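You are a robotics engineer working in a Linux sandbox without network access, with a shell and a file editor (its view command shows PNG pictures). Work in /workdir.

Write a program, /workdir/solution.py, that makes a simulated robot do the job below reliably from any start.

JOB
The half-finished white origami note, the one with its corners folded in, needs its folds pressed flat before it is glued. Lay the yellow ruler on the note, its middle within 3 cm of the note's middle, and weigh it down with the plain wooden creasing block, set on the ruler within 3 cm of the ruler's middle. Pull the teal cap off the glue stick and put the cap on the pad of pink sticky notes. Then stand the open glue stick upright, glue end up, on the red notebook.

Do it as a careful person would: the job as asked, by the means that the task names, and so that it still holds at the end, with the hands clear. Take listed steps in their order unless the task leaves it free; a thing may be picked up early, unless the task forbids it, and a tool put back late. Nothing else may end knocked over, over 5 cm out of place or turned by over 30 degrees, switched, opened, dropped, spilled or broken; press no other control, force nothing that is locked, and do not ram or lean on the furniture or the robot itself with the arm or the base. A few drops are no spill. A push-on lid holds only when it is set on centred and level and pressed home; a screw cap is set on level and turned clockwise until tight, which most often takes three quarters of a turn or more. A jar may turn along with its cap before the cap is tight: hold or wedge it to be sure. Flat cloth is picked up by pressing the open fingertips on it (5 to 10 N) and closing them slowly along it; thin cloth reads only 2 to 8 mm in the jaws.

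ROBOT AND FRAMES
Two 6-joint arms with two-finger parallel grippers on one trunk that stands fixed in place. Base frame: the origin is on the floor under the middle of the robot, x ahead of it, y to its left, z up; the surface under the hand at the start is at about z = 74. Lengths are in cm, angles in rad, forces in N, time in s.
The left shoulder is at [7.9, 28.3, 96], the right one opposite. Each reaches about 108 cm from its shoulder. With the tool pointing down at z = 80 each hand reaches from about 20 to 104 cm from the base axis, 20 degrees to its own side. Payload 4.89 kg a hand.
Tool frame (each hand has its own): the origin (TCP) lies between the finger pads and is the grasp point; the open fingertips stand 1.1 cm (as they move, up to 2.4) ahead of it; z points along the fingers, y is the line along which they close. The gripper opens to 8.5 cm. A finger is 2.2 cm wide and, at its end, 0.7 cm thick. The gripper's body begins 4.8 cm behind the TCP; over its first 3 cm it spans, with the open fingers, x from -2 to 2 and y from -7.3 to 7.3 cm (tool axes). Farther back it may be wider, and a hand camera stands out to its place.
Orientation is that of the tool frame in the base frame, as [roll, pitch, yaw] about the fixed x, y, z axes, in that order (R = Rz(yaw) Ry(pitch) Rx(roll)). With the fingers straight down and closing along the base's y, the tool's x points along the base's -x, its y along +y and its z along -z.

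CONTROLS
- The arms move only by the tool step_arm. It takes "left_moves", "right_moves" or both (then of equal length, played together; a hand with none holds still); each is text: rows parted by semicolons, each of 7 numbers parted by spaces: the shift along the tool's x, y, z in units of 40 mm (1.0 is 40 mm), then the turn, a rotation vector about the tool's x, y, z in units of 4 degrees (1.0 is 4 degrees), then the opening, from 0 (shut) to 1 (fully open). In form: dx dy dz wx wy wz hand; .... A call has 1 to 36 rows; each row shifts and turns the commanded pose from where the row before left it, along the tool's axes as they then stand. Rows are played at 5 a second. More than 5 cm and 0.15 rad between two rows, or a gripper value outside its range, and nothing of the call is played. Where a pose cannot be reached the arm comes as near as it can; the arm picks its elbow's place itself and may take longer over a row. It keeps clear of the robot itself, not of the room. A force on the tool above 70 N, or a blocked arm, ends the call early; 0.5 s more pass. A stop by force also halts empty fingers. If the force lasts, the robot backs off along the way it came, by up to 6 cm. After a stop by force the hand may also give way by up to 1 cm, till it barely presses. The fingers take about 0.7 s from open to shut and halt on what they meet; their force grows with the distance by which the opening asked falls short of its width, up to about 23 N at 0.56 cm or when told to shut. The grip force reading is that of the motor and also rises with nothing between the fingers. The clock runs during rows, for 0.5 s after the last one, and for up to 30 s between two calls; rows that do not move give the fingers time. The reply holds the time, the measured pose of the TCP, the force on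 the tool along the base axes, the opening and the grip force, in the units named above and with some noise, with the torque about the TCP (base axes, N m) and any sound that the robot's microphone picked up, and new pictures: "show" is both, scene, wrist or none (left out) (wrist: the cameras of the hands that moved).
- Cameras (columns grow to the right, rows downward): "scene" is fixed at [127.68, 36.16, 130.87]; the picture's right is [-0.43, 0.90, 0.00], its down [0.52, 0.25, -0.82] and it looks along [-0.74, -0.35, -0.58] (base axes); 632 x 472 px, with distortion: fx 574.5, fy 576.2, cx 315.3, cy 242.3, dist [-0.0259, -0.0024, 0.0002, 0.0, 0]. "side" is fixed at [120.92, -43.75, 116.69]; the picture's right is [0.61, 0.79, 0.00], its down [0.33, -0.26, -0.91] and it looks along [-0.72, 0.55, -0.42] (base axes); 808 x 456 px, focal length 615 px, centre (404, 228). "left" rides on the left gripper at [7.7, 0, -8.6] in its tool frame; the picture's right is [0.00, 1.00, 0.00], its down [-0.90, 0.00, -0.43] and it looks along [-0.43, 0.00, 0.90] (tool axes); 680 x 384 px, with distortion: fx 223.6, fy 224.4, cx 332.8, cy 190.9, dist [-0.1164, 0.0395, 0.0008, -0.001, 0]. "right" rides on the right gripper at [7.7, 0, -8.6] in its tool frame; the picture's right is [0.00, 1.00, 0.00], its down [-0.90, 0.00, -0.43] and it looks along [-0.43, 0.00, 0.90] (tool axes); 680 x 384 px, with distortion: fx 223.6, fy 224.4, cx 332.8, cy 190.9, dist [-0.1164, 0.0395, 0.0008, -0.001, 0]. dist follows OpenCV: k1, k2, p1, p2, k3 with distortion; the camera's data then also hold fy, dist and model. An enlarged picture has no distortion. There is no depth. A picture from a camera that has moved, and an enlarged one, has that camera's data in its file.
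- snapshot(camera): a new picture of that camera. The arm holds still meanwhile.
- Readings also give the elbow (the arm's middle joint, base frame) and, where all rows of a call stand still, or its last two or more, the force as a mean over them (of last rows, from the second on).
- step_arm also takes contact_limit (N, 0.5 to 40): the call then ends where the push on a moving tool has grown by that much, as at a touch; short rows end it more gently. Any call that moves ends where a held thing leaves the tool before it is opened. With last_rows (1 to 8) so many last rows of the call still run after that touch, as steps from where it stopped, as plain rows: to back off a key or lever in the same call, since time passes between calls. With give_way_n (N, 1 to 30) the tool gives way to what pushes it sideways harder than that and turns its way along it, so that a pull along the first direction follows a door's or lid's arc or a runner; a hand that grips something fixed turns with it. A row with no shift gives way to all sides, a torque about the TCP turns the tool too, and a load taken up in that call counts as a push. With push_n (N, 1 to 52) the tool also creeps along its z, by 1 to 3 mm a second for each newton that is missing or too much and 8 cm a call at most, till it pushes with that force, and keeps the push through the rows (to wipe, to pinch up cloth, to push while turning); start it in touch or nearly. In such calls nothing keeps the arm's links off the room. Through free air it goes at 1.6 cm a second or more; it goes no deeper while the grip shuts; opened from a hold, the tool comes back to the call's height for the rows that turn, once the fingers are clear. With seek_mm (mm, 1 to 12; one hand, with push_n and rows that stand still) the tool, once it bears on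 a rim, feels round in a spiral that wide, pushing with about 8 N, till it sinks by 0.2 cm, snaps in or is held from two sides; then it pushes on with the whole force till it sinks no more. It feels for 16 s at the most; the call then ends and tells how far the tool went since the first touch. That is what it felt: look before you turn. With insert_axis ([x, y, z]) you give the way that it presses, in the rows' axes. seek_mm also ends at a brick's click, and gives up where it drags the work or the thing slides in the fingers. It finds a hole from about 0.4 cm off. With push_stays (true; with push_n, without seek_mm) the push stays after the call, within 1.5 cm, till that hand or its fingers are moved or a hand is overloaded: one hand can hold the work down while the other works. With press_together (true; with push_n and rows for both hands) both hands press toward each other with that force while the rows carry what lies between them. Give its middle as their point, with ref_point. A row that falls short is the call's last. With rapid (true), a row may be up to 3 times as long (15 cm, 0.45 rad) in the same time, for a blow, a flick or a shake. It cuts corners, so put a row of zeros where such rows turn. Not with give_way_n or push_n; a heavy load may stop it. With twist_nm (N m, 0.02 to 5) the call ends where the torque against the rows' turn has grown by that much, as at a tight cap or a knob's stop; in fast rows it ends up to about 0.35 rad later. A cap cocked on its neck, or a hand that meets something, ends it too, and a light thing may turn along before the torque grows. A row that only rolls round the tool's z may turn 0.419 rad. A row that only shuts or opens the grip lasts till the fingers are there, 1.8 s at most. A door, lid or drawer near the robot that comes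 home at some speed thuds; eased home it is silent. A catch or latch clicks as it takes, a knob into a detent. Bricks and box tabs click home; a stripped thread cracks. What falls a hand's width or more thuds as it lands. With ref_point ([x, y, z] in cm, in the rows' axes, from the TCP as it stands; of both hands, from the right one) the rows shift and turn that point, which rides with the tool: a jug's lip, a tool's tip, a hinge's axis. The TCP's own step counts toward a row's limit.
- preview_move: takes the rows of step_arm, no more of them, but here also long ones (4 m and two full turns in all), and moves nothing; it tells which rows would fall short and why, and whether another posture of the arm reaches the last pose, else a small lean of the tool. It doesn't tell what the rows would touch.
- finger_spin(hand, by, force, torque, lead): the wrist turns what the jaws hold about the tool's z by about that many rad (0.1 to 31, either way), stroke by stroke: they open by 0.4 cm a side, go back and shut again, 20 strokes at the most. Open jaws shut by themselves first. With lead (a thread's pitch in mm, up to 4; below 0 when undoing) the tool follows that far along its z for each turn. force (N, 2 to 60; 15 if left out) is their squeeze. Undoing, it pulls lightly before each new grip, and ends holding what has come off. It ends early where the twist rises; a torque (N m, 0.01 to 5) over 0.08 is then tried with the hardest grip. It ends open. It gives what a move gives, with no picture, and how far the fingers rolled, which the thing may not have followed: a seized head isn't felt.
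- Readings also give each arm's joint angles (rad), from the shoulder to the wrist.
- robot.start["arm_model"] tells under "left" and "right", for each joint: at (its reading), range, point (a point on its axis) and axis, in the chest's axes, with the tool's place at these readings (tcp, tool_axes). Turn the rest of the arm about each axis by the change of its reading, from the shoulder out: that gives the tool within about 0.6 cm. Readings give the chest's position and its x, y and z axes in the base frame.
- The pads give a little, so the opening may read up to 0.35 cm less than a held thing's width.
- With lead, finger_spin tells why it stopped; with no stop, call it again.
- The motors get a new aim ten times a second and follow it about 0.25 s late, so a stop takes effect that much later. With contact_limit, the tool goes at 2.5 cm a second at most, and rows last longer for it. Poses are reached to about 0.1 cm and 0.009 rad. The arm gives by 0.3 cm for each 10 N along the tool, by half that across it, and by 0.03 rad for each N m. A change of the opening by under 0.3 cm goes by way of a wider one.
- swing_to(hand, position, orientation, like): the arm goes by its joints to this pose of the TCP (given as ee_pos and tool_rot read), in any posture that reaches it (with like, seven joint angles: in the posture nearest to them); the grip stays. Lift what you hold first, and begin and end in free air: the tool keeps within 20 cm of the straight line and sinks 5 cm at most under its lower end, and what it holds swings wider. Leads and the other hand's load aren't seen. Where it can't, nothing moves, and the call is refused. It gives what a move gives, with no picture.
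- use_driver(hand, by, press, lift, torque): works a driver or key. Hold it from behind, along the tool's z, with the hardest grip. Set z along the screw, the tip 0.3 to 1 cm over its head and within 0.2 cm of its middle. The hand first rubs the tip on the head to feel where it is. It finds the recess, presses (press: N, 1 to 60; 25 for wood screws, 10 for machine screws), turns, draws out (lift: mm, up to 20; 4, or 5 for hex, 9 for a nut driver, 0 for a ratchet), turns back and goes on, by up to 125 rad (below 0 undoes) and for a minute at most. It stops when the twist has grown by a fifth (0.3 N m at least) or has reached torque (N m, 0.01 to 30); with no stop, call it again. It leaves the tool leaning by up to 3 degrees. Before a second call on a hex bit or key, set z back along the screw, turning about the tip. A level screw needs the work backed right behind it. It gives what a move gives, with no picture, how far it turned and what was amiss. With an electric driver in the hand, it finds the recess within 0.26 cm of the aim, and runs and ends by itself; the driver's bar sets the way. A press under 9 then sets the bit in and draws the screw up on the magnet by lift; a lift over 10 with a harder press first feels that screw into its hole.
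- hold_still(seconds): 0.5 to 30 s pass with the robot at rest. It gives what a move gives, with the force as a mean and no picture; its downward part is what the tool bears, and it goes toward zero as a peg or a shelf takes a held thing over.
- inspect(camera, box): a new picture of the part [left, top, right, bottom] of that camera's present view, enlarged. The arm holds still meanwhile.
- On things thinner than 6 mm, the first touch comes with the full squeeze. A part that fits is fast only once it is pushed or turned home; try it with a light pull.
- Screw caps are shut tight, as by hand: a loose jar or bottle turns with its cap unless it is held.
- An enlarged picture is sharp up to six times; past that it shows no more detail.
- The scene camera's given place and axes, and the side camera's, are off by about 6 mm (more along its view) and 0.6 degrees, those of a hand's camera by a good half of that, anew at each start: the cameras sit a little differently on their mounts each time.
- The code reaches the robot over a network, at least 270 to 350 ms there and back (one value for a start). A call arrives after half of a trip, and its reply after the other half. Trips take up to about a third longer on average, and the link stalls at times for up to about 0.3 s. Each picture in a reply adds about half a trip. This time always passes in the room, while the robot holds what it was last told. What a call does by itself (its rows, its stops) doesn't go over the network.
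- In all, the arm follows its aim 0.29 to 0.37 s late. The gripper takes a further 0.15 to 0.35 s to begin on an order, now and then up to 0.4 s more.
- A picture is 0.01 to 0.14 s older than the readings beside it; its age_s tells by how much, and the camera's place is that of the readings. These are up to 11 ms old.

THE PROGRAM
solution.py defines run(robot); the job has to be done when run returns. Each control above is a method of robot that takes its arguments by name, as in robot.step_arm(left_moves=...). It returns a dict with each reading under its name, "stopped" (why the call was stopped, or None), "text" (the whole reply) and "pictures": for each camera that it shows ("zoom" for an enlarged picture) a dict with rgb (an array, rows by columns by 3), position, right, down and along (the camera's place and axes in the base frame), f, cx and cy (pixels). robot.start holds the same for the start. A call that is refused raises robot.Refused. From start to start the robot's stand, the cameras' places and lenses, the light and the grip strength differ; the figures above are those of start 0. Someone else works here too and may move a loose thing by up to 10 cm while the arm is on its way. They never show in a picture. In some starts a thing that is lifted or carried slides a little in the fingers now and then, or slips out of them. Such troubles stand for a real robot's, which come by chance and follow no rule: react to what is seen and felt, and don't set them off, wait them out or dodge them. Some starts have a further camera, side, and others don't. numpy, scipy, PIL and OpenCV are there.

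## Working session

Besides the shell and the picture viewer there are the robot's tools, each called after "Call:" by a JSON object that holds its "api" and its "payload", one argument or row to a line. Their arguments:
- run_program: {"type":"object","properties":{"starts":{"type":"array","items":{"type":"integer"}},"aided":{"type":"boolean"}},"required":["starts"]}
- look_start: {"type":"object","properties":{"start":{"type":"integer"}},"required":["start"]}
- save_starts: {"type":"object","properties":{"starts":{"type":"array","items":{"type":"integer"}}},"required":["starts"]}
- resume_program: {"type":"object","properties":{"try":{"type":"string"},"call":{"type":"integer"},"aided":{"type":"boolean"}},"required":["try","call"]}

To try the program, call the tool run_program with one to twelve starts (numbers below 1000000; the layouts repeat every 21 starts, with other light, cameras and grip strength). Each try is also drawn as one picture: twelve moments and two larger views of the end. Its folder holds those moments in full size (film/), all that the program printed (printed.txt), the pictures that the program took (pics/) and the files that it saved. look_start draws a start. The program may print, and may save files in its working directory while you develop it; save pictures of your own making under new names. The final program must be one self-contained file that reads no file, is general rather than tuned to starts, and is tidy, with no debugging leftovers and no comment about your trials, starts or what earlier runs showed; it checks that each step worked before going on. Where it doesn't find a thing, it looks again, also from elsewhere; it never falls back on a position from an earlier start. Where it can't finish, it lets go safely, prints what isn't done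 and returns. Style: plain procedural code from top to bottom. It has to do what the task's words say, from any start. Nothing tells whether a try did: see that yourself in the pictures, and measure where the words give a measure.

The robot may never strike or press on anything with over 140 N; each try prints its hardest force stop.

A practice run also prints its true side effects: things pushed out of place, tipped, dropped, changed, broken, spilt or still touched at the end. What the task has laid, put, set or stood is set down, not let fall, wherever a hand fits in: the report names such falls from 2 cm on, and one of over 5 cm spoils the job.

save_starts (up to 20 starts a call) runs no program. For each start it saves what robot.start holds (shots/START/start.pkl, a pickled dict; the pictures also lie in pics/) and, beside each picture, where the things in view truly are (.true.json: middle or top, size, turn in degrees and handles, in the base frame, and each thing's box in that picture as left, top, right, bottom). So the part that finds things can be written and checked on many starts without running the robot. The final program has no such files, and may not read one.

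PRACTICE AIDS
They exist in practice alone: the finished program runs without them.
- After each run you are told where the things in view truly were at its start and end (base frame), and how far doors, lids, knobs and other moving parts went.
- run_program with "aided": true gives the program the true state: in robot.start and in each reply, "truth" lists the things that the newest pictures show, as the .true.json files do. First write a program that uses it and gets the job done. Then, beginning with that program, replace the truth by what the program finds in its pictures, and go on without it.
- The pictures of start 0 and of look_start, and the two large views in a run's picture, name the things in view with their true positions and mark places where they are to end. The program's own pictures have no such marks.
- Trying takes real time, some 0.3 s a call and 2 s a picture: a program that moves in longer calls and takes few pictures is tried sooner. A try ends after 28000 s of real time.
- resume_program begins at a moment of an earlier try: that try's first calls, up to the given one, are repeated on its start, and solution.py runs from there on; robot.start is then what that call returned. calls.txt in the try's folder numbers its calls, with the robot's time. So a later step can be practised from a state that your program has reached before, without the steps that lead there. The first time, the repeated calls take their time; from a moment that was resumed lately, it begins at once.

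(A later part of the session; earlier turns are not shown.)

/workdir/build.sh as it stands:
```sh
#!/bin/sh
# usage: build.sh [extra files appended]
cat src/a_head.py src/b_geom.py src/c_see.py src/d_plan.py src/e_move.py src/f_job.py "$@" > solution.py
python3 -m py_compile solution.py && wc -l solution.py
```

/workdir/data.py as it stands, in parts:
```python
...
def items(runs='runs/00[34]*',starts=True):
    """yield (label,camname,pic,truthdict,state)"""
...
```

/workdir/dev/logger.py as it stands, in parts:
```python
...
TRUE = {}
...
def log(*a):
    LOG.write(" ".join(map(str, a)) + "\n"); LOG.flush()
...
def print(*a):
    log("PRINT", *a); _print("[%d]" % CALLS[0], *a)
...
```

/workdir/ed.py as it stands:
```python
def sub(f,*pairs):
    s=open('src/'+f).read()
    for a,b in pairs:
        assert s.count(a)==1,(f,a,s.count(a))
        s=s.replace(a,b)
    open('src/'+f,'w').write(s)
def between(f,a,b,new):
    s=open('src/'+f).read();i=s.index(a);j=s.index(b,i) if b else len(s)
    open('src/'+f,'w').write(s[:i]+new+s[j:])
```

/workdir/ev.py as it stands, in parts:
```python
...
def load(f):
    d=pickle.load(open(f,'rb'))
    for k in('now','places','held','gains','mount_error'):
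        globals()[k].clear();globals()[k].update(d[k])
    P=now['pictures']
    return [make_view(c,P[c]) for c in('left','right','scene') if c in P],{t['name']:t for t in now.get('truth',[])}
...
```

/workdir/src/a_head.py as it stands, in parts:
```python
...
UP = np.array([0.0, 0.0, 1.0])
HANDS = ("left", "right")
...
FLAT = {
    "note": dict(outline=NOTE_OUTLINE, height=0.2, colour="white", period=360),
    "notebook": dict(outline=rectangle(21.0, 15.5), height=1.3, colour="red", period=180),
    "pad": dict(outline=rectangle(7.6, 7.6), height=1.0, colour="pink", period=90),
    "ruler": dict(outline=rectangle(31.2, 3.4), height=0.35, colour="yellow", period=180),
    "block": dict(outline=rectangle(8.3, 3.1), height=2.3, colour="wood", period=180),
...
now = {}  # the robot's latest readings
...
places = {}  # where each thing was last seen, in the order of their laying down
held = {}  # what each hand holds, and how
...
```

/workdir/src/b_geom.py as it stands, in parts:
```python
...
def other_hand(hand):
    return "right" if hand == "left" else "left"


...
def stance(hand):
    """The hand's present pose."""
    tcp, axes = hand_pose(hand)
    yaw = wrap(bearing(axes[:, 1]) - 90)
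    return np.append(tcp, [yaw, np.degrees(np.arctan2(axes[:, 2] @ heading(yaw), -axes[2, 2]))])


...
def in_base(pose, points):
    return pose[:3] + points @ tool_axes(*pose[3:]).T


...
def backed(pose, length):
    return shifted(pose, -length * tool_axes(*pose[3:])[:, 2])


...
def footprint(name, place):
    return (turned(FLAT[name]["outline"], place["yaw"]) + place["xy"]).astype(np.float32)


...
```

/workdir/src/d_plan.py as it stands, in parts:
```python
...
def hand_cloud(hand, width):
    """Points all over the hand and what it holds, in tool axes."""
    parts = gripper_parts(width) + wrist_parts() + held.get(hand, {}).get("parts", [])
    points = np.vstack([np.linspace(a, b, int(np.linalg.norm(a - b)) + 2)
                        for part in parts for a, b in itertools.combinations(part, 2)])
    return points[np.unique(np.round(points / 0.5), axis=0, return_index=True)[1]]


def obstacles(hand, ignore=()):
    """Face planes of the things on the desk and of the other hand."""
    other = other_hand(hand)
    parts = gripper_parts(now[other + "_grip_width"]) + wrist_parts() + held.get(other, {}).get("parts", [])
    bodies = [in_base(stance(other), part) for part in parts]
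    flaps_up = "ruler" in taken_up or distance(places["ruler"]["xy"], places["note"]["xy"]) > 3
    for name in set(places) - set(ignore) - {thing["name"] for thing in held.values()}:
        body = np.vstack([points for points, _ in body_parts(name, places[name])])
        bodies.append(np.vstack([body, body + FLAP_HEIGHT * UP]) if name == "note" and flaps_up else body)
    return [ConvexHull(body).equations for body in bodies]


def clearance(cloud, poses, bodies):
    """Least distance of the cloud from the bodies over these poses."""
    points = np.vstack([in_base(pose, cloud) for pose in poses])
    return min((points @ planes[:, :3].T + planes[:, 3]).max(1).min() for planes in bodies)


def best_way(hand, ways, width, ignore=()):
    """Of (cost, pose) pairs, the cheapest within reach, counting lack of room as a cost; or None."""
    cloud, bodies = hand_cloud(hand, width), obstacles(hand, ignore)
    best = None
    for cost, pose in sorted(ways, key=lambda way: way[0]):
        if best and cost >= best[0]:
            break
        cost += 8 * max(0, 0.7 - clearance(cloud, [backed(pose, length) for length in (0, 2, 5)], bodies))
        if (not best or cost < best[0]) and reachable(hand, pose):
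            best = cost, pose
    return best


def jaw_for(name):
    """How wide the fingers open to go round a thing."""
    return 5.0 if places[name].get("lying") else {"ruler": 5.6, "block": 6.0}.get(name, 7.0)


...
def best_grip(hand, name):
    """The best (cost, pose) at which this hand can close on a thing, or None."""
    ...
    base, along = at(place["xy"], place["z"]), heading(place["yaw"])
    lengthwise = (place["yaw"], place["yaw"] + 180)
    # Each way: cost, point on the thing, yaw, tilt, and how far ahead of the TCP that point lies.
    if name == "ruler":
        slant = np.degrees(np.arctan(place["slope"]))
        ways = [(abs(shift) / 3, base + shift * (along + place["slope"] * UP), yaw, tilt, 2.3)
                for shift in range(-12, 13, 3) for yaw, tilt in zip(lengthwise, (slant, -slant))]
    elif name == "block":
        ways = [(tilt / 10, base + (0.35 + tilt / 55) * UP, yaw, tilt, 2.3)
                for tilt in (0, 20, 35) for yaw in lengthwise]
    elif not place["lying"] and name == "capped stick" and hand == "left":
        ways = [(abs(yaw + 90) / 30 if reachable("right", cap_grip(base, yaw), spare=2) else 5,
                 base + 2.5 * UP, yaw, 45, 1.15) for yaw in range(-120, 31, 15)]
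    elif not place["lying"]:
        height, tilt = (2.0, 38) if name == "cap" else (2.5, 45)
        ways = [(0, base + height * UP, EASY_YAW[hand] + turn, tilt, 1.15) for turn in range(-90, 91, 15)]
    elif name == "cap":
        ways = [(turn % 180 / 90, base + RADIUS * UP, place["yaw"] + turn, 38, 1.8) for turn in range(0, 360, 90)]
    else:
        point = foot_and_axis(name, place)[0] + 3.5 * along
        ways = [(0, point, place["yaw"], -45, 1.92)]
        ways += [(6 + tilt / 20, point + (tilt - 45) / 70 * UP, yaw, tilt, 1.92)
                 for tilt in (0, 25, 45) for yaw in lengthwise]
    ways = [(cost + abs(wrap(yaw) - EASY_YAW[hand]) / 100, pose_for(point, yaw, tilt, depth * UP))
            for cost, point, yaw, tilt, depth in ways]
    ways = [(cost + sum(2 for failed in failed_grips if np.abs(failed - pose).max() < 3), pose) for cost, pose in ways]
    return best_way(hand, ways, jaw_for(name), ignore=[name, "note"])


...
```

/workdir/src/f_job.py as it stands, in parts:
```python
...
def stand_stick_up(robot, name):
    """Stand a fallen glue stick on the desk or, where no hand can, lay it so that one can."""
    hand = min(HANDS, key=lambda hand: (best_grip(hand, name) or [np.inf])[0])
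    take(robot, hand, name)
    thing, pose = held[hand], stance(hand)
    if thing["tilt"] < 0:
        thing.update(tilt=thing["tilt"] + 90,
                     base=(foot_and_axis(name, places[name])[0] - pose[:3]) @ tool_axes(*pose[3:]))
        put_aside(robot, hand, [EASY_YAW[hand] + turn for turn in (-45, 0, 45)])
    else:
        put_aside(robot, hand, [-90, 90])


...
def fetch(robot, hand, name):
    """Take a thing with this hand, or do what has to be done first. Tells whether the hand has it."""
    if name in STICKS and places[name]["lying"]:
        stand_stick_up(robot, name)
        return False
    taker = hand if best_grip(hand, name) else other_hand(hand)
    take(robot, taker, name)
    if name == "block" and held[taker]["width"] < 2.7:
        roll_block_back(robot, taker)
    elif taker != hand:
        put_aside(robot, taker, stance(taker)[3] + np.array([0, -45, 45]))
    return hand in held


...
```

```bash
cd /workdir && grep -n -v "^  [0-9]* t" runs/014_start30/log.txt | sed -n 1,90p | cut -c1-200; ls runs/014_start30 | head -50; cat ev.py; cat dev/faults.py
```

```text
4:CALL survey
6:DET 4 note glob [ 76.57 -22.28] z74.0 yaw 121  right s0.92 b2.03 TRUE [ 76.64 -22.27  74.4 ] yaw None tilt None err 0.07 20.6s
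7:DET 4 notebook glob [81.78 17.69] z74.0 yaw 0  left s0.89 b1.90 TRUE [82.  18.  74.6] yaw -90.0 tilt 0 err 0.38 8.4s
8:DET 4 pad glob [ 95.05 -12.88] z74.0 yaw 1  right s0.84 b1.65 TRUE [ 95.  -13.   74.5] yaw -90.0 tilt 0 err 0.13 2.4s
9:DET 4 ruler glob [60.39 19.01] z74.0 yaw 90  left s0.89 b1.19 TRUE [60.5 18.9 74.1] yaw -90.0 tilt 0 err 0.16 9.2s
10:DET 4 block glob [74.89  1.93] z74.0 yaw 90  right s0.81 b1.39 TRUE [75.   2.  75.2] yaw -90.0 tilt 0 err 0.13 2.4s
11:DET 4 capped stick glob [87.65 -0.02] z74.0 yaw -7  right s0.73 b1.42 TRUE [88.   0.  78.5] yaw -90.0 tilt 0 err 0.35 2.1s
12:CALL take right ruler
18:DET 9 ruler near [60.56 18.69] z74.0 yaw 90  right s0.90 b1.21 TRUE [60.5 18.9 74.1] yaw -90.0 tilt 0 err 0.22 2.2s
21:DET 11 ruler near [60.51 18.6 ] z74.0 yaw 90  right s0.89 b1.22 TRUE [60.5 18.9 74.1] yaw -90.0 tilt 0 err 0.30 2.5s
28:DET 17 ruler near [60.45 21.65] z74.0 yaw 90  right s0.89 b1.21 TRUE [60.5 18.9 74.1] yaw -90.0 tilt 0 err 2.75 2.9s
30:CALL carry right (np.float64(1.7785545994580336), array([ 76.6 , -22.34,  76.54, 120.52,   0.  ]))
34:DET 21 note near [ 76.37 -22.23] z74.0 yaw 120  right s0.78 b1.08 TRUE [ 76.64 -22.27  74.4 ] yaw None tilt None err 0.28 3.6s
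35:CALL lower right
37:CALL release right
40:CALL survey
45:DET 28 note near [ 76.52 -22.23] z74.0 yaw 121  right s0.83 b1.82 TRUE [ 76.64 -22.27  74.1 ] yaw None tilt None err 0.13 8.2s
46:DET 28 notebook near [81.75 18.33] z74.0 yaw 0  left s0.89 b1.89 TRUE [82.  18.  74.6] yaw -90.0 tilt 0 err 0.42 3.4s
47:DET 28 pad near [ 95.01 -12.86] z74.0 yaw 90  right s0.81 b1.63 TRUE [ 95.  -13.   74.5] yaw -90.0 tilt 0 err 0.14 1.3s
48:DET 28 ruler near [ 76.54 -21.93] z74.2 yaw 120  right s0.79 b1.82 TRUE [ 76.6 -22.   74.2] yaw -60.0 tilt 0 err 0.09 4.7s
49:DET 28 block near [74.86  1.92] z74.0 yaw 90  right s0.81 b1.41 TRUE [75.   2.  75.2] yaw -90.0 tilt 0 err 0.16 1.2s
50:DET 28 capped stick near [87.7  -0.01] z74.0 yaw -3  right s0.74 b1.44 TRUE [88.   0.  78.5] yaw -90.0 tilt 0 err 0.30 3.7s
51:CALL take right block
57:DET 33 block near [75.13  1.92] z74.0 yaw 90  right s0.79 b0.89 TRUE [75.   2.  75.2] yaw -90.0 tilt 0 err 0.15 0.8s
60:DET 35 block near [75.1   1.89] z74.0 yaw 90  right s0.80 b0.91 TRUE [75.   2.  75.2] yaw -90.0 tilt 0 err 0.15 0.7s
63:DET 37 block near [83.68 -0.38] z74.0 yaw 88  right s0.58 b0.63 TRUE [83.  -0.3 75.2] yaw -90.0 tilt 0 err 0.69 0.7s
64:PRINT Trouble: the block has been moved
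65:CALL let_go
66:CALL release left
67:CALL release right
69:CALL survey
74:DET 42 note near [ 76.54 -22.24] z74.0 yaw 121  right s0.83 b1.83 TRUE [ 76.64 -22.27  74.1 ] yaw None tilt None err 0.11 7.2s
75:DET 42 notebook near [81.76 18.36] z74.0 yaw 1  left s0.89 b1.90 TRUE [82.  18.  74.6] yaw -90.0 tilt 0 err 0.43 3.1s
76:DET 42 pad near [ 95.03 -12.91] z74.0 yaw 90  right s0.86 b1.69 TRUE [ 95.  -13.   74.5] yaw -90.0 tilt 0 err 0.09 1.2s
77:DET 42 ruler near [ 76.6  -22.03] z74.2 yaw 120  right s0.81 b1.85 TRUE [ 76.6 -22.   74.2] yaw -60.0 tilt 0 err 0.03 4.3s
78:DET 42 block near [82.78 -0.42] z74.0 yaw 90  right s0.73 b1.21 TRUE [83.  -0.3 75.2] yaw -90.0 tilt 0 err 0.25 1.1s
79:DET 42 capped stick near [87.67  0.02] z74.0 yaw -2  right s0.71 b1.37 TRUE [88.   0.  78.5] yaw -90.0 tilt 0 err 0.33 4.0s
80:CALL take right block
86:DET 47 block near [83.17 -0.54] z74.0 yaw 90  right s0.73 b0.84 TRUE [83.  -0.3 75.2] yaw -90.0 tilt 0 err 0.29 0.8s
91:DET 51 block near [83.07 -0.28] z74.0 yaw 90  right s0.78 b0.84 TRUE [83.  -0.3 75.2] yaw -90.0 tilt 0 err 0.07 0.8s
94:PRINT Trouble: the fingers met something beside the block
95:CALL let_go
96:CALL release left
97:CALL release right
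99:CALL survey
103:DET 57 note near [ 76.54 -22.24] z74.0 yaw 120  right s0.82 b1.83 TRUE [ 76.64 -22.27  74.1 ] yaw None tilt None err 0.11 6.5s
104:DET 57 notebook near [81.79 18.33] z74.0 yaw 0  left s0.88 b1.89 TRUE [82.  18.  74.6] yaw -90.0 tilt 0 err 0.39 2.7s
105:DET 57 pad near [ 94.93 -12.89] z74.0 yaw -0  right s0.84 b1.69 TRUE [ 95.  -13.   74.5] yaw -90.0 tilt 0 err 0.13 0.8s
106:DET 57 ruler near [ 76.56 -21.96] z74.2 yaw 120  right s0.78 b1.79 TRUE [ 76.6 -22.   74.2] yaw -60.0 tilt 0 err 0.05 3.6s
107:DET 57 block near [82.77 -0.42] z74.0 yaw 90  right s0.66 b1.19 TRUE [83.  -0.3 75.2] yaw -90.0 tilt 0 err 0.26 0.9s
108:DET 57 capped stick near [86.38  0.  ] z74.0 yaw 7  right s0.70 b1.32 TRUE [86.8  0.  78.5] yaw -90.0 tilt 0 err 0.42 3.1s
109:CALL take right block
115:DET 62 block near [83.04 -0.26] z74.0 yaw 90  right s0.81 b0.85 TRUE [83.  -0.3 75.2] yaw -90.0 tilt 0 err 0.06 0.7s
118:DET 64 block near [83.16 -0.15] z74.0 yaw 91  right s0.73 b0.76 TRUE [83.  -0.3 75.2] yaw -90.0 tilt 0 err 0.22 0.7s
121:PRINT Trouble: the fingers met something beside the block
122:CALL let_go
123:CALL release left
124:CALL release right
126:CALL survey
130:DET 70 note near [ 76.51 -22.22] z74.0 yaw 121  right s0.82 b1.83 TRUE [ 76.64 -22.27  74.1 ] yaw None tilt None err 0.14 7.4s
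131:DET 70 notebook near [81.78 18.33] z74.0 yaw 0  left s0.89 b1.90 TRUE [82.  18.  74.6] yaw -90.0 tilt 0 err 0.40 3.0s
132:DET 70 pad near [ 95.01 -12.85] z74.0 yaw -1  right s0.83 b1.63 TRUE [ 95.  -13.   74.5] yaw -90.0 tilt 0 err 0.15 1.2s
133:DET 70 ruler near [ 76.58 -21.98] z74.2 yaw 120  right s0.76 b1.78 TRUE [ 76.6 -22.   74.2] yaw -60.0 tilt 0 err 0.03 4.2s
134:DET 70 block near [82.8  -0.41] z74.0 yaw 89  right s0.71 b1.23 TRUE [83.  -0.3 75.2] yaw -90.0 tilt 0 err 0.23 1.1s
135:DET 70 capped stick near [86.34  0.05] z74.0 yaw 6  right s0.69 b1.29 TRUE [86.8  0.  78.5] yaw -90.0 tilt 0 err 0.46 3.8s
136:CALL take right block
142:DET 75 block near [83.13 -0.49] z74.0 yaw 91  right s0.80 b0.84 TRUE [83.  -0.3 75.2] yaw -90.0 tilt 0 err 0.23 0.7s
145:DET 77 block near [83.08 -0.3 ] z74.0 yaw 90  right s0.77 b0.81 TRUE [83.  -0.3 75.2] yaw -90.0 tilt 0 err 0.08 0.7s
148:PRINT Trouble: the fingers met something beside the block
149:CALL let_go
150:CALL release left
151:CALL release right
153:CALL survey
157:DET 83 note near [ 76.55 -22.24] z74.0 yaw 121  right s0.84 b1.85 TRUE [ 76.64 -22.27  74.1 ] yaw None tilt None err 0.10 7.9s
158:DET 83 notebook near [81.77 18.35] z74.0 yaw 0  left s0.89 b1.89 TRUE [82.  18.  74.6] yaw -90.0 tilt 0 err 0.42 3.1s
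159:DET 83 pad near [ 95.03 -13.05] z74.0 yaw 1  right s0.84 b1.70 TRUE [ 95.  -13.   74.5] yaw -90.0 tilt 0 err 0.06 1.3s
160:DET 83 ruler near [ 76.58 -21.99] z74.2 yaw 120  right s0.81 b1.82 TRUE [ 76.6 -22.   74.2] yaw -60.0 tilt 0 err 0.02 4.2s
161:DET 83 block near [82.81 -0.41] z74.0 yaw 90  right s0.70 b1.16 TRUE [83.  -0.3 75.2] yaw -90.0 tilt 0 err 0.22 1.3s
162:DET 83 capped stick near [87.  -3.3] z74.0 yaw 275 LYING right s0.70 b1.12 TRUE [87.1 -2.9 75.3] yaw -175.0 tilt 90 err 0.42 3.1s
163:CALL take right block
169:DET 88 block near [83.12 -0.46] z74.0 yaw 91  right s0.84 b0.92 TRUE [83.  -0.3 75.2] yaw -90.0 tilt 0 err 0.20 0.6s
172:DET 90 block near [83.04 -0.68] z74.0 yaw 91  right s0.82 b0.88 TRUE [83.  -0.3 75.2] yaw -90.0 tilt 0 err 0.39 0.8s
175:PRINT Trouble: the fingers met something beside the block
176:CALL let_go
177:CALL release left
178:CALL release right
180:CALL survey
185:DET 97 note near [ 76.53 -22.24] z74.0 yaw 121  right s0.84 b1.84 TRUE [ 76.64 -22.27  74.1 ] yaw None tilt None err 0.11 7.7s
186:DET 97 notebook near [81.79 18.33] z74.0 yaw 0  left s0.88 b1.89 TRUE [82.  18.  74.6] yaw -90.0 tilt 0 err 0.39 3.5s
187:DET 97 pad near [ 95.04 -12.89] z74.0 yaw 0  right s0.84 b1.68 TRUE [ 95.  -13.   74.5] yaw -90.0 tilt 0 err 0.12 1.1s
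calls.txt
film
film.png
log.txt
look003.pkl
look004.pkl
look009.pkl
look011.pkl
look017.pkl
look021.pkl
look028.pkl
look033.pkl
look035.pkl
look037.pkl
look042.pkl
look047.pkl
look051.pkl
look057.pkl
look062.pkl
look064.pkl
look070.pkl
look075.pkl
look077.pkl
look083.pkl
look088.pkl
look090.pkl
look097.pkl
look102.pkl
look104.pkl
look107.pkl
look112.pkl
look119.pkl
look124.pkl
look126.pkl
look130.pkl
look141.pkl
look146.pkl
look148.pkl
look150.pkl
look162.pkl
look172.pkl
look177.pkl
look179.pkl
look183.pkl
look188.pkl
look195.pkl
pics
printed.txt
solution.py
import sys,time,pickle,glob
exec(''.join(open('src/%s.py'%f).read() for f in 'a_head b_geom c_see d_plan e_move f_job'.split()))
np.set_printoptions(precision=2,suppress=True,linewidth=170)
TNAME={'ruler':'ruler','note':'folded note','block':'creasing block','pad':'sticky notes','notebook':'notebook','capped stick':'glue stick','open stick':'glue stick','cap':'glue stick cap'}
def load(f):
    d=pickle.load(open(f,'rb'))
    for k in('now','places','held','gains','mount_error'):
        globals()[k].clear();globals()[k].update(d[k])
    P=now['pictures']
    return [make_view(c,P[c]) for c in('left','right','scene') if c in P],{t['name']:t for t in now.get('truth',[])}
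def true_place(n,T):
    t=T.get(TNAME[n])
    if t is None: return None
    if n=='note':
        c=np.array(t['corners']);yaw=bearing(c[1]-c[0])
        return dict(xy=np.array(t['centre'][:2])+.53*heading(yaw+90)[:2],yaw=yaw,z=74.0)
    z=t['foot_top_z'][0] if 'foot_top_z' in t else 74.0
    p=dict(xy=np.array(t['centre'][:2],float),yaw=t['yaw']+(90 if n=='notebook' else 0),z=z)
    if n in ROUND:p['lying']=45<t['tilt']<135
    return p
def draw(view,name,place,im,col,k=1):
    for pts,_ in body_parts(name,place):
        cv2.polylines(im,[np.round(cv2.convexHull((project(view,pts)+.5)*k-.5)*16).astype(np.int32)],True,col,1,cv2.LINE_AA,4)
def image(view,k=1):
    im=np.ascontiguousarray((np.clip(view['tone'],0,1)**2*255*(.6+.4*view['free'][...,None])).astype(np.uint8)[...,::-1])
    return cv2.resize(im,None,fx=k,fy=k,interpolation=cv2.INTER_CUBIC)
def crop(view,point,half,im,k=1,size=300):
    c=(project(view,point)*k).astype(int);h=int(half*k)
    out=cv2.getRectSubPix(im,(2*h,2*h),(float(c[0]),float(c[1])))
    return cv2.resize(out,(size,size),interpolation=cv2.INTER_AREA)


# ---- development fault harness (not part of the final program)
import os, re
FAULT = {1: "block_side", 2: "cap_high", 3: "cap_low", 4: "stick_drop", 5: "capped_topple", 6: "pull_slip", 7: "pull_half",
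         8: "ruler_off", 9: "block_far", 10: "stick_topple", 11: "cap_topple"}[int(re.search(r"start(\d+)", os.getcwd())[1]) % 100]
DONE = []
ROLLS = [a * (1 if "start11" in os.getcwd() else -1) for a in (84, 86, 82, 88, 84)]
def once(name):
    if FAULT == name and not DONE:
        DONE.append(1); print("FAULT", name); return True
def drop(robot, hand):
    play(robot, hand, [[0] * 6 + [0.6]] * 5)
    opening[hand] = 0.6 * FULL_OPENING
    raise Trouble("forced drop")
def rolled_down(robot, hand, rx, ry):
    move(robot, hand, shifted(stance(hand), 4 * UP), step=1)
    play(robot, hand, [[0, 0, 0, rx / 56, ry / 56, 0, 0]] * 14)
    play(robot, hand, [[*(-UP @ hand_pose(hand)[1]) * 0.07, 0, 0, 0, 0]] * 36, contact_limit=3)
    play(robot, hand, [[*(UP @ hand_pose(hand)[1]) * 0.08, 0, 0, 0, 0]])
    held[hand]["width"] = 0
    opening[hand] = now[hand + "_grip_width"] + 1.0
    play(robot, hand, [[0] * 6 + [opening[hand] / 8.5]] * 3 + [[0, 0, -0.2, 0, 0, 0, opening[hand] / 8.5]] * 10)
_put, _lower, _close_on, _rests_on = put, lower, close_on, rests_on
def put(robot, hand, target):
    name = held[hand]["name"]
    if name == "block" and FAULT == "block_side" and not DONE and ROLLS:
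        move(robot, hand, shifted(stance(hand), 3 * UP), step=1); move(robot, hand, np.array([76, 1, 80, 10, 0.]))
        p = stance(hand); rolled_down(robot, hand, ROLLS.pop(0), 0)
        lean = -hand_pose(hand)[1][:, 2] * [1, 1, 0]
        held.pop(hand); let_go_at["block"] = p[:3] - 8 * lean
        move(robot, hand, at_height(stance(hand), 95)); look(robot, hand)
        print("FAULT", lean, TRUE.get("creasing block", {}).get("tilt"))
        let_go_at["block"] = np.array(TRUE["creasing block"]["centre"], float) - 3 * lean
        if TRUE.get("creasing block", {}).get("tilt", 0) > 45: DONE.append(1)
        return
    if name == "block" and once("block_far"):
        carry(robot, hand, (0, pose_for(at((84.0, 2), 74), 90, 0, held[hand]["base"]))); set_down(robot, hand)
        _best = best_grip
        def bg(hand, name):
            return None if hand == "right" and name == "block" and places[name]["xy"][0] > 83 else _best(hand, name)
        globals()["best_grip"] = bg
        return
    if name == "cap" and once("cap_high"):
        drop(robot, hand)
    if name == "cap" and once("cap_topple"):
        move(robot, hand, shifted(stance(hand), [0, 0, -5, ]), step=1)
        play(robot, hand, [[0, 0, 0, 1.1, 0, 0, 0]] * 14); drop(robot, hand)
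    if name == "open stick" and once("stick_drop"):
        move(robot, hand, shifted(stance(hand), [-3, 3, 3.5]), step=1); drop(robot, hand)
    if name == "open stick" and once("stick_topple"):
        move(robot, hand, shifted(stance(hand), [-3, 0, 3.0]), step=1)
        move(robot, hand, stance(hand) + [0, 0, 0, 0, -35], step=1); drop(robot, hand)
    if name == "ruler" and once("ruler_off"):
        carry(robot, hand, (0, shifted(best_way(hand, ways_onto(hand, target), 5, [target, "note"])[1], [-4, -2, 0]))); set_down(robot, hand)
        globals()["rests_on"] = lambda n, t: True if n == "ruler" and not _rests_on("block", "ruler") and len(DONE) < 2 else (n == "ruler" and DONE.append(1)) or _rests_on(n, t)
        return
    _put(robot, hand, target)
def lower(robot, hand):
    if held.get(hand, {}).get("name") == "cap" and once("cap_low"):
        drop(robot, hand)
    _lower(robot, hand)
def close_on(robot, hand, name, place):
    _close_on(robot, hand, name, place)
    if name == "capped stick" and once("capped_topple"):
        taken_up.add(name)
        move(robot, hand, shifted(stance(hand), [-4, 0, 3.0]), step=1)
        move(robot, hand, stance(hand) + [0, 0, 0, 60, 0], step=2)
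        move(robot, hand, stance(hand) + [0, 0, 0, 0, -35], step=1); drop(robot, hand)
    if name == "cap" and once("pull_slip"):
        drop(robot, hand)
    if name == "cap" and once("pull_half"):
        move(robot, hand, shifted(stance(hand), 1.6 * UP), step=0.4); drop(robot, hand)
if FAULT.startswith(("block", "ruler")):
    del STEPS[2:]
else:
    del STEPS[:2]
```

```bash
cd /workdir && cp -r src /tmp/src_before_shift && cat > /tmp/e.py <<'EOF'
import sys; sys.path.insert(0,'/workdir')
from ed import *
sub('d_plan.py',
('''        ways = [(tilt / 10, base + (0.35 + tilt / 55) * UP, yaw, tilt, 2.3)
                for tilt in (0, 20, 35) for yaw in lengthwise]
''','''        ways = [(tilt / 10 + abs(shift), base + shift * along + (0.35 + tilt / 55) * UP, yaw, tilt, 2.3)
                for shift in (0, -1.5, 1.5, -2.8, 2.8) for tilt in (0, 20, 35) for yaw in lengthwise]
'''),
('''[backed(pose, length) for length in (0, 2, 5)]''','''[backed(pose, length) for length in (0, 2, 5, 8)]'''))
EOF
python3 /tmp/e.py
cat > /tmp/grid.py <<'EOF'
import sys,os
os.chdir('/workdir')
exec(open('ev.py').read())
views,T=load(sys.argv[1])
name=sys.argv[2]
import copy
# left hand parked
now['left_ee_pos']=[60,52,102]
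base=copy.deepcopy(places)
for n in base: print(n, base[n]['xy'], round(base[n]['yaw']))
c=np.array(eval(sys.argv[3]),float)
step=float(sys.argv[4])
def overlap(n,p):
    fp=footprint(n,p)
    for o in places:
        if o==n: continue
        if o in FLAT:
            a,_=cv2.intersectConvexConvex(fp,footprint(o,places[o]))
            if a>0: return True
        elif cv2.pointPolygonTest(fp,tuple(map(float,places[o]['xy'])),True)>-1.3: return True
    return False
print('     ',*['%5.0f'%(c[1]+dy) for dy in np.arange(-10,10.1,step)])
for dx in np.arange(-10,10.1,step):
    row=[]
    for dy in np.arange(-10,10.1,step):
        p=dict(base[name],xy=c+[dx,dy])
        if np.hypot(dx,dy)>10.2: row.append('     '); continue
        if overlap(name,p): row.append('    x'); continue
        places[name]=p
        hand='right'
        w=best_grip('right',name)
        if w is None: row.append('  oor'); continue
        cl=clearance(hand_cloud(hand,jaw_for(name)),[backed(w[1],l) for l in np.arange(0,15.1,1)],obstacles(hand,[name,'note']))
        row.append('%5.1f'%cl)
    print('%5.0f'%(c[0]+dx),*row,flush=True)
EOF
nproc; (python3 /tmp/grid.py runs/014_start30/look028.pkl block "(75,2)" 1 > /tmp/g1.txt 2>&1 &  python3 /tmp/grid.py runs/014_start30/look004.pkl ruler "(60.5,18.9)" 2 > /tmp/g2.txt 2>&1; wait); cat /tmp/g1.txt /tmp/g2.txt
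```

```text
2
note [ 76.57 -22.28] 121
notebook [81.78 17.69] 0
pad [ 95.05 -12.88] 1
block [74.89  1.93] 90
capped stick [87.65 -0.02] -7
ruler [ 76.74 -22.19] 120
         -8    -7    -6    -5    -4    -3    -2    -1     0     1     2     3     4     5     6     7     8     9    10    11    12
   65                                                   4.8   5.7   6.1   5.2   4.2                                                
   66                                       4.1   4.2   4.8   5.4   6.0   5.2   4.2   3.4   2.8                                    
   67                           2.0   2.8   3.6   4.2   4.7   5.5   6.0   5.2   4.2   3.4   2.8   1.8   0.8                        
   68                       x   2.0   2.8   3.5   4.2   4.6   5.5   6.1   5.2   4.2   3.4   2.8   1.8   0.8   1.3                  
   69                 x     x     x   3.4   3.9   4.2   4.6   5.4   6.0   5.2   4.2   3.4   2.8   1.8   0.8   1.3   1.6            
   70                 x     x     x   4.2   4.3   4.8   5.1   5.5   6.0   5.2   4.2   3.4     x     x     x     x     x            
   71           x     x     x     x   4.2   4.7   5.3   5.8   6.0   6.1   5.2   4.2   3.4     x     x     x     x     x     x      
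   72           x     x     x     x   3.9   4.2   5.0   5.7   6.3   6.1   5.2   4.2   3.4     x     x     x     x     x     x      
   73     x     x     x     x     x   3.4   4.2   4.5   5.2   6.0   6.1   5.2   4.2   3.4     x     x     x     x     x     x     x
   74     x     x     x     x     x     x   3.8   4.2   4.9   5.4   5.4   5.2   4.2   3.4     x     x     x     x     x     x     x
   75     x     x     x     x     x     x   3.5   4.2   4.4   4.4   4.4   4.5   4.2   3.4     x     x     x     x     x     x     x
   76     x     x     x     x     x     x   3.4   3.4   3.4   3.4   3.4   3.5   3.9   3.4     x     x     x     x     x     x     x
   77     x     x     x     x     x   2.5   2.4   2.4   2.4   2.4   2.4   2.6   2.9   3.4     x     x     x     x     x     x     x
   78           x     x     x   2.1   1.6   1.4   1.4   1.4   1.4   1.4   1.6   2.2   2.8     x     x     x     x     x     x      
   79           x   3.2   2.2   1.4   0.7   0.5   0.5   0.5   0.5   0.5   0.8   1.4   2.3     x     x     x     x     x     x      
   80               2.8   1.9   0.9   1.4   1.1   0.8   0.7   0.8   1.1   1.4   1.0   1.9     x     x     x     x     x            
   81               2.7   1.8   0.8   1.3   0.7   0.7   1.4   0.7   1.7   1.4   0.9   1.9     x     x     x     x     x            
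   82                     1.8   0.9   1.4   1.6   0.7   1.1   0.7   1.7   1.4   0.9   1.9     x     x     x     x                  
   83                           0.9   1.3   1.6   0.7   0.7   0.7   1.7   1.4   0.9   1.9     x     x     x                        
   84                                       1.2   0.6   0.6   0.7   1.6   1.4   0.9   1.5     x                                    
   85                                                     x     x     x     x     x                                                
          9    11    13    15    17    19    21    23    25    27    29
Traceback (most recent call last):
  File "/tmp/grid.py", line 26, in <module>
    p=dict(base[name],xy=c+[dx,dy])
           ~~~~^^^^^^
KeyError: 'ruler'
```

```bash
cd /workdir && (python3 /tmp/grid.py runs/014_start30/look009.pkl ruler "(60.5,18.9)" 2 > /tmp/g2.txt 2>&1 & python3 /tmp/grid.py runs/014_start30/look028.pkl block "(84,0)" 2 > /tmp/g1.txt 2>&1; wait); cat /tmp/g2.txt /tmp/g1.txt; ls runs | tr '\n' ' '
```

```text
note [ 76.57 -22.28] 121
notebook [81.78 17.69] 0
pad [ 95.05 -12.88] 1
ruler [60.39 19.01] 90
block [74.89  1.93] 90
capped stick [87.65 -0.02] -7
          9    11    13    15    17    19    21    23    25    27    29
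   50                          13.8  13.8  13.8                        
   52              11.8  11.8  11.8  11.8  11.8  11.8  11.8            
   54         9.8   9.8   9.8   9.8   9.8   9.8   9.8   9.8   9.8      
   56         7.9   7.9   7.9   7.9   7.9   7.9   7.9   7.9   7.9      
   58   6.2   6.2   6.2   6.2   6.2   6.2   6.2   6.2   6.2   6.2   6.2
   60   4.6   4.6   4.6   4.6   4.6   4.6   4.5   4.5   4.5   4.5   4.6
   62   3.0   3.0   3.0   3.0   3.0   3.0   3.0   3.0   3.0   3.0   3.0
   64         2.7   2.7   2.7   2.7   2.7   2.7   2.7   2.7   2.7      
   66         0.7   0.7   0.7   0.7   0.7   0.7   0.7   0.7   0.7      
   68               0.7   0.7   0.7   0.7  -0.3  -0.3  -0.3            
   70                             x     x     x                        
note [ 76.57 -22.28] 121
notebook [81.78 17.69] 0
pad [ 95.05 -12.88] 1
block [74.89  1.93] 90
capped stick [87.65 -0.02] -7
ruler [ 76.74 -22.19] 120
        -10    -8    -6    -4    -2     0     2     4     6     8    10
   74                           3.8   4.9   5.4                        
   76                 x     x   3.4   3.4   3.4   3.9     x            
   78           x     x   2.1   1.4   1.4   1.4   2.2     x     x      
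   80         4.0   2.8   0.9   1.1   0.7   1.1   1.0     x     x      
   82   3.7   3.4   2.7   0.9   1.6   1.1   1.7   0.9     x     x     x
   84   2.9   2.3   1.2   0.8   1.2   0.6   1.6   0.9     x     x     x
   86   0.9   0.9   1.2     x     x     x     x     x     x     x     x
   88         1.2   1.2     x     x     x     x     x     x     x      
   90           x     x     x     x     x     x     x     x     x      
   92                 x   1.9   1.4   0.7  -1.2  -1.2     x            
   94                           1.2   1.0   0.7                        
002_start0 003_start0 004_start1 004_start12 004_start14 004_start18 004_start2 004_start9 005_start1 005_start14 005_start3 006_start10 006_start11 006_start13 006_start15 006_start16 006_start17 006_start19 006_start4 006_start5 006_start6 006_start7 006_start8 007_start0 007_start14 007_start4 007_start5 007_start8 008_start14 009_start1001 009_start1002 009_start1005 009_start1010 010_start1007 010_start1008 010_start1009 010_start1101 010_start1201 011_start1009 011_start1101 011_start1201 012_start1101 012_start1401 013_start1401 013_start1501 014_start20 014_start21 014_start22 014_start23 014_start24 014_start25 014_start26 014_start27 014_start28 014_start29 014_start30 014_start31 
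```

```bash
cd /workdir && python3 - <<'EOF'
import glob,re
for d in sorted(glob.glob('runs/0*_start*')):
    s=int(d.split('start')[1])
    if s>1000: continue
    try: L=open(d+'/log.txt').read().split('\n')
    except: continue
    off=[(0,0),(5,0),(5,5)][s%3]
    seq={}
    for l in L:
        m=re.match(r'DET (\d+) (.*?) (near|glob).*TRUE \[(.*?)\] yaw (\S+)',l)
        if m:
            p=[float(v) for v in m[4].split()]
            p=(round(p[0]-off[0]),round(p[1]-off[1]),m[5])
            q=seq.setdefault(m[2],[])
            if not q or abs(q[-1][0]-p[0])+abs(q[-1][1]-p[1])>1: q.append(p)
    out={k:v for k,v in seq.items() if len(v)>(2 if k in('ruler','block','open stick') else 1)}
    if out: print(d[5:],out)
EOF
```

```text
005_start1 {'capped stick': [(88, 0, '-90.0'), (79, 0, '-120.0')]}
005_start14 {'ruler': [(60, 19, '-90.0'), (69, -2, '-167.0'), (74, -19, '120.0'), (76, -22, '121.0')], 'capped stick': [(88, 0, '-90.0'), (79, -1, '-120.0')]}
006_start10 {'ruler': [(60, 19, '-90.0'), (62, 13, '-85.0'), (64, 5, '-76.0'), (63, 3, '-77.0'), (77, -22, '-59.0')], 'capped stick': [(88, 0, '-90.0'), (79, 0, '-120.0')]}
006_start11 {'capped stick': [(88, 0, '-90.0'), (79, -1, '-121.0')]}
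006_start13 {'ruler': [(60, 19, '-90.0'), (63, 12, '-85.0'), (66, 6, '-81.0'), (76, -22, '-60.0')], 'capped stick': [(88, 0, '-90.0'), (79, 0, '-120.0')]}
006_start15 {'capped stick': [(93, 0, '-90.0'), (80, 0, '-121.0')]}
006_start16 {'capped stick': [(88, 5, '-90.0'), (79, 4, '-120.0')]}
006_start17 {'ruler': [(60, 14, '-90.0'), (67, -2, '-79.0'), (76, -27, '-60.0')], 'capped stick': [(88, -5, '-90.0'), (79, -5, '-120.0')]}
006_start19 {'capped stick': [(88, 5, '-90.0'), (79, 6, '-120.0')]}
006_start4 {'block': [(75, 2, '-90.0'), (65, 1, '-97.0'), (76, -22, '-59.0')], 'capped stick': [(88, 0, '-90.0'), (79, 0, '-120.0')]}
006_start6 {'block': [(75, 2, '-90.0'), (76, 1, '-96.0'), (76, -21, '-60.0')]}
006_start7 {'capped stick': [(88, 0, '-90.0'), (79, 0, '-121.0')]}
006_start8 {'ruler': [(60, 19, '-90.0'), (71, -8, '-70.0'), (71, -11, '-69.0'), (73, -14, '-65.0')]}
007_start14 {'block': [(75, 2, '-90.0'), (78, 2, '-94.0'), (77, -23, '-59.0')], 'capped stick': [(88, 0, '-90.0'), (79, -1, '-124.0')]}
007_start4 {'ruler': [(60, 19, '-90.0'), (60, 10, '-90.0'), (62, 10, '-91.0'), (76, -22, '-59.0')], 'capped stick': [(88, 0, '-90.0'), (79, 0, '-120.0')]}
007_start5 {'block': [(75, 2, '-90.0'), (70, 1, '-95.0'), (76, -23, '-61.0')], 'capped stick': [(88, 0, '-90.0'), (79, 1, '-120.0')]}
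007_start8 {'ruler': [(60, 19, '-90.0'), (63, 12, '-85.0'), (77, -22, '-59.0')], 'capped stick': [(88, 0, '-90.0'), (79, -1, '-120.0')]}
014_start20 {'capped stick': [(88, 0, '-90.0'), (79, 0, '-121.0')]}
014_start22 {'ruler': [(60, 19, '-90.0'), (66, 19, '-92.0'), (76, -22, '-59.0')], 'capped stick': [(88, 0, '-90.0'), (80, 1, '-120.0')]}
014_start23 {'capped stick': [(88, 0, '-90.0'), (79, 0, '-120.0')]}
014_start25 {'block': [(75, 2, '-90.0'), (81, 0, '-90.0'), (76, -22, '-59.0')], 'capped stick': [(88, 0, '-90.0'), (81, -1, '-119.0')]}
014_start26 {'capped stick': [(88, 0, '-90.0'), (78, -1, '-120.0')]}
014_start28 {'ruler': [(60, 19, '-90.0'), (61, 12, '-90.0'), (80, -28, '-59.0'), (77, -23, '-60.0')], 'capped stick': [(88, 0, '-90.0'), (81, -2, '-105.0')]}
014_start29 {'block': [(75, 2, '-90.0'), (66, 5, '-92.0'), (77, -22, '-60.0')], 'capped stick': [(88, 0, '-90.0'), (77, 2, '-120.0')]}
014_start30 {'block': [(75, 2, '-90.0'), (83, 0, '-90.0'), (76, -22, '-60.0')], 'capped stick': [(88, 0, '-90.0'), (87, -3, '-175.0'), (85, -2, '-10.0')]}
014_start31 {'ruler': [(60, 19, '-90.0'), (67, 5, '-80.0'), (76, -22, '-60.0')], 'block': [(75, 2, '-90.0'), (69, 2, '-92.0'), (75, -21, '-60.0')], 'capped stick': [(88, 0, '-90.0'), (80, 0, '-123.0')]}
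```

```bash
cd /workdir && cat > /tmp/e.py <<'EOF'
import sys; sys.path.insert(0,'/workdir')
from ed import *
sub('d_plan.py',
('''    """Face planes of the things on the desk and of the other hand."""''','''    """Face planes of the things on the desk and of the other hand, but for those named in `ignore`."""'''),
('''    bodies = [in_base(stance(other), part) for part in parts]
''','''    bodies = [in_base(stance(other), part) for part in parts if other not in ignore]
'''),
('''    return best_way(hand, ways, jaw_for(name), ignore=[name, "note"])
''','''    return best_way(hand, ways, jaw_for(name), ignore=[name, "note", other_hand(hand)])


def handiest(name, favourite):
    """The favourite hand, unless the other one has far better reach or room to take the thing."""
    costs = {hand: (best_grip(hand, name) or [np.inf])[0] for hand in HANDS}
    return min(HANDS, key=lambda hand: costs[hand] - (6 if hand == favourite else 0))
'''))
sub('f_job.py',
('''    hand = min(HANDS, key=lambda hand: (best_grip(hand, name) or [np.inf])[0])
''','''    hand = handiest(name)
'''),
('''    taker = hand if best_grip(hand, name) else other_hand(hand)
''','''    taker = handiest(name, favourite=hand)
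'''))
sub('d_plan.py',
('''def handiest(name, favourite):
    """The favourite hand, unless the other one has far better reach or room to take the thing."""''',
'''def handiest(name, favourite=None):
    """The hand with the better reach and room to take a thing; a favourite yields only to a far better one."""'''))
EOF
python3 /tmp/e.py && ./build.sh dev/logger.py && cat > /tmp/t.py <<'EOF'
import os,glob,time
os.chdir('/workdir')
exec(open('ev.py').read())
# at every survey of some runs: which hand would be chosen, and the costs
for d in ['014_start20','014_start21','014_start22','014_start30']:
    fs=sorted(glob.glob('runs/%s/look*.pkl'%d))
    for f in fs[2:]:
        D=pickle.load(open(f,'rb'))
        if not('left' in D['now']['pictures'] and 'right' in D['now']['pictures']) : continue
        for k in('now','places','held','gains','mount_error'):
            globals()[k].clear();globals()[k].update(D[k])
        held.clear()
        out=[]
        for n in places:
            if n in('note','notebook','pad'):continue
            t=time.time()
            out.append('%s %s L%.1f R%.1f (%.1fs)'%(n,places[n]['xy'].round(),*[(best_grip(h,n) or [np.inf])[0] for h in HANDS],time.time()-t))
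        print(f[5:],*out,sep=' | ')
EOF
python3 /tmp/t.py
```

```text
1131 solution.py
014_start20/look028.pkl | block [80.  7.] L0.6 R0.7 (0.1s) | capped stick [93.  4.] L5.1 R0.0 (0.7s) | ruler [ 81. -17.] L2.2 R0.8 (0.4s)
014_start20/look051.pkl | capped stick [93.  4.] L5.0 R0.0 (0.7s) | ruler [ 81. -17.] L2.2 R0.8 (0.4s) | block [ 81. -17.] L2.2 R0.8 (0.4s)
014_start20/look072.pkl | ruler [ 81. -17.] L2.2 R0.8 (0.4s) | block [ 81. -17.] L2.2 R0.8 (0.6s) | capped stick [84.  5.] L0.6 R0.0 (0.5s)
014_start20/look105.pkl | ruler [ 81. -17.] L2.2 R0.8 (0.4s) | block [ 81. -17.] L2.2 R0.8 (0.4s) | cap [100.  -8.] Linf R0.0 (1.3s) | open stick [84.  5.] L0.0 R0.0 (0.0s)
014_start20/look127.pkl | ruler [ 81. -17.] L2.2 R0.8 (0.4s) | block [ 81. -17.] L2.2 R0.8 (0.4s) | cap [99. -8.] Linf R0.0 (1.0s) | open stick [86. 23.] L0.0 R0.0 (0.0s)
014_start21/look028.pkl | block [75.  2.] L0.5 R0.7 (0.1s) | capped stick [88. -0.] L0.6 R0.0 (0.7s) | ruler [ 76. -22.] L2.2 R0.8 (0.7s)
014_start21/look048.pkl | capped stick [88. -0.] L0.6 R0.0 (0.7s) | ruler [ 76. -22.] L2.2 R0.8 (0.5s) | block [ 76. -22.] L2.2 R0.8 (0.3s)
014_start21/look079.pkl | ruler [ 76. -22.] L2.2 R0.8 (0.4s) | block [ 76. -22.] L2.2 R0.8 (0.4s) | cap [ 95. -13.] L0.0 R0.0 (0.1s) | open stick [88.  0.] L0.0 R0.0 (0.0s)
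014_start21/look101.pkl | ruler [ 76. -22.] L2.2 R0.8 (0.6s) | block [ 76. -22.] L2.2 R0.8 (0.4s) | cap [ 95. -13.] L0.0 R0.0 (0.1s) | open stick [82. 18.] L0.0 R0.0 (0.1s)
014_start22/look021.pkl | ruler [66. 18.] L0.6 R0.7 (0.1s) | block [80.  2.] L0.6 R0.7 (0.1s) | capped stick [92. -0.] L0.6 R0.0 (0.6s)
014_start22/look044.pkl | block [80.  2.] L0.6 R0.7 (0.1s) | capped stick [93. -0.] L0.6 R0.0 (0.6s) | ruler [ 81. -22.] L3.2 R0.8 (0.7s)
014_start22/look064.pkl | capped stick [93. -0.] L0.6 R0.0 (0.6s) | ruler [ 81. -21.] L3.2 R0.8 (0.7s) | block [ 81. -21.] L2.2 R0.8 (0.6s)
014_start22/look086.pkl | ruler [ 81. -21.] L3.2 R0.8 (0.8s) | block [ 80. -20.] L2.2 R0.8 (0.6s) | capped stick [85.  1.] L0.6 R0.0 (1.0s)
014_start22/look117.pkl | ruler [ 81. -22.] L3.2 R0.8 (1.1s) | block [ 80. -20.] L2.2 R0.8 (0.5s) | cap [100. -13.] Linf R0.0 (1.3s) | open stick [85.  1.] L0.0 R0.0 (0.1s)
014_start22/look138.pkl | ruler [ 81. -22.] L3.2 R0.8 (1.0s) | block [ 80. -20.] L2.2 R0.8 (0.6s) | cap [100. -13.] Linf R0.0 (1.4s) | open stick [87. 18.] L0.0 R0.0 (0.1s)
014_start30/look028.pkl | block [75.  2.] L0.5 R0.7 (0.1s) | capped stick [88. -0.] L0.6 R0.0 (0.8s) | ruler [ 77. -22.] L2.2 R0.8 (0.8s)
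014_start30/look042.pkl | block [75.  2.] L0.5 R0.7 (0.1s) | capped stick [88. -0.] L0.6 R0.0 (1.0s) | ruler [ 77. -22.] L2.2 R0.8 (0.8s)
014_start30/look057.pkl | block [83. -0.] L7.1 R5.5 (0.7s) | capped stick [88.  0.] L5.3 R0.2 (0.8s) | ruler [ 77. -22.] L2.2 R0.8 (0.5s)
014_start30/look070.pkl | block [83. -0.] L6.6 R5.5 (0.5s) | capped stick [86.  0.] L9.8 R4.6 (0.8s) | ruler [ 77. -22.] L2.2 R0.8 (0.7s)
014_start30/look083.pkl | block [83. -0.] L7.9 R5.5 (0.7s) | capped stick [86.  0.] L9.3 R4.6 (1.2s) | ruler [ 77. -22.] L2.2 R0.8 (0.8s)
014_start30/look097.pkl | block [83. -1.] L13.0 R13.2 (0.7s) | capped stick [87. -3.] L22.2 R15.5 (0.6s) | ruler [ 77. -22.] L2.2 R0.8 (0.7s)
014_start30/look119.pkl | capped stick [88. -3.] L7.8 R1.1 (0.6s) | ruler [ 77. -22.] L2.2 R0.8 (0.8s) | block [ 76. -22.] L2.2 R0.8 (0.5s)
014_start30/look141.pkl | ruler [ 77. -22.] L2.2 R0.8 (0.8s) | block [ 76. -22.] L2.2 R0.8 (0.6s) | capped stick [84. -2.] L6.1 R6.4 (0.3s)
014_start30/look172.pkl | ruler [ 77. -22.] L2.2 R0.8 (0.9s) | block [ 77. -22.] L2.2 R0.8 (0.8s) | cap [ 95. -13.] L0.1 R0.0 (0.1s) | open stick [85. -2.] L0.0 R0.0 (0.1s)
014_start30/look195.pkl | ruler [ 77. -22.] L2.2 R0.8 (0.5s) | block [ 77. -22.] L2.2 R0.8 (0.7s) | cap [ 95. -13.] L0.0 R0.0 (0.1s) | open stick [82. 19.] L0.0 R0.0 (0.1s)
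```

Call:
{"api": "run_program", "payload": {
  "starts": [30],
  "aided": true
}}

```text
start 30: the program ran to its end; ended at 383 s after 104 calls; force stops 0; side effects: none; picture: runs/015_start30/film.png
truly, at the start (base frame, cm): ruler middle [60.5, 18.9, 74.1], turned -90.0 degrees; folded note middle [77.1, -22.0, 74.4]; creasing block middle [75.0, 2.0, 75.2], turned -90.0 degrees; glue stick middle [88.0, 0.0, 78.5], turned -90.0 degrees; notebook middle [82.0, 18.0, 74.6], turned -90.0 degrees; glue stick cap middle [88.0, 0.0, 82.2], turned -90.0 degrees; sticky notes middle [95.0, -13.0, 74.5], turned -90.0 degrees
truly, at the end (base frame, cm): ruler middle [76.5, -22.1, 74.2], turned -59.0 degrees; folded note middle [77.1, -22.0, 74.1]; creasing block middle [76.1, -22.0, 75.6], turned -59.0 degrees; glue stick middle [81.9, 18.2, 79.8], turned -89.0 degrees; notebook middle [82.0, 18.0, 74.6], turned -90.0 degrees; glue stick cap middle [94.9, -12.9, 76.5], turned -160.0 degrees; sticky notes middle [95.0, -13.0, 74.5], turned -90.0 degrees; pencil middle [102.9, -36.1, 82.7], turned -89.0 degrees; hole punch lever middle [104.8, 30.0, 79.5], turned to -0.0 degrees (shut 0.0, open 27.0); colored pencil middle [102.9, -36.9, 82.6], turned -90.0 degrees; colored pencil middle [102.9, -37.7, 82.7], turned -91.0 degrees; pencil pot middle [101.0, -36.9, 78.8], turned -90.0 degrees; hole punch middle [103.7, 29.9, 76.2], turned -84.0 degrees; origami square middle [65.5, 57.0, 74.0]; embosser lever middle [104.4, 44.4, 78.8], turned to -0.0 degrees (shut 0.0, open 18.0); origami square middle [83.0, 58.5, 74.0]
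truly, parts that move: hole punch lever turns from 0 (shut) to 27 (open) degrees: -0 at the start, -0 to -0 on the way, -0 at the end; embosser lever turns from 0 (shut) to 18 (open) degrees: -0 at the start, -0 to -0 on the way, -0 at the end; crayon case lid turns from 0 (shut) to 115 (open) degrees: -0 at the start, -0 to -0 on the way, -0 at the end; pencil sharpener crank turns from 0 (shut) to 360 (open) degrees: 0 at the start, 0 to 0 on the way, 0 at the end
[104] All done.
```

```bash
cd /workdir && grep -E "PRINT|CALL take|DET [0-9]+ block" runs/015_start30/log.txt | cut -c1-170
```

```text
DET 4 block glob [74.89  1.95] z74.0 yaw 90  right s0.76 b1.35 TRUE [75.   2.  75.2] yaw -90.0 tilt 0 err 0.12 3.7s
CALL take right ruler
DET 29 block near [74.88  1.91] z74.0 yaw 90  right s0.83 b1.46 TRUE [75.   2.  75.2] yaw -90.0 tilt 0 err 0.15 0.9s
CALL take right block
DET 34 block near [75.17  1.87] z74.0 yaw 90  right s0.81 b0.93 TRUE [75.   2.  75.2] yaw -90.0 tilt 0 err 0.21 0.6s
DET 36 block near [75.15  1.73] z74.0 yaw 90  right s0.80 b0.91 TRUE [75.   2.  75.2] yaw -90.0 tilt 0 err 0.31 0.6s
DET 40 block near [75.01  1.7 ] z74.0 yaw 89  right s0.68 b0.69 TRUE [75.   2.  75.2] yaw -90.0 tilt 0 err 0.30 0.6s
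DET 51 block near [ 76.18 -21.69] z74.5 yaw 121  right s0.90 b1.65 TRUE [ 76.1 -22.   75.6] yaw -59.0 tilt 0 err 0.32 0.9s
CALL take left capped stick
DET 83 block near [ 76.19 -21.71] z74.5 yaw 121  right s0.90 b1.65 TRUE [ 76.1 -22.   75.6] yaw -59.0 tilt 0 err 0.31 0.9s
CALL take left open stick
DET 104 block near [ 76.21 -21.72] z74.5 yaw 121  right s0.89 b1.65 TRUE [ 76.1 -22.   75.6] yaw -59.0 tilt 0 err 0.30 0.9s
PRINT All done.
```

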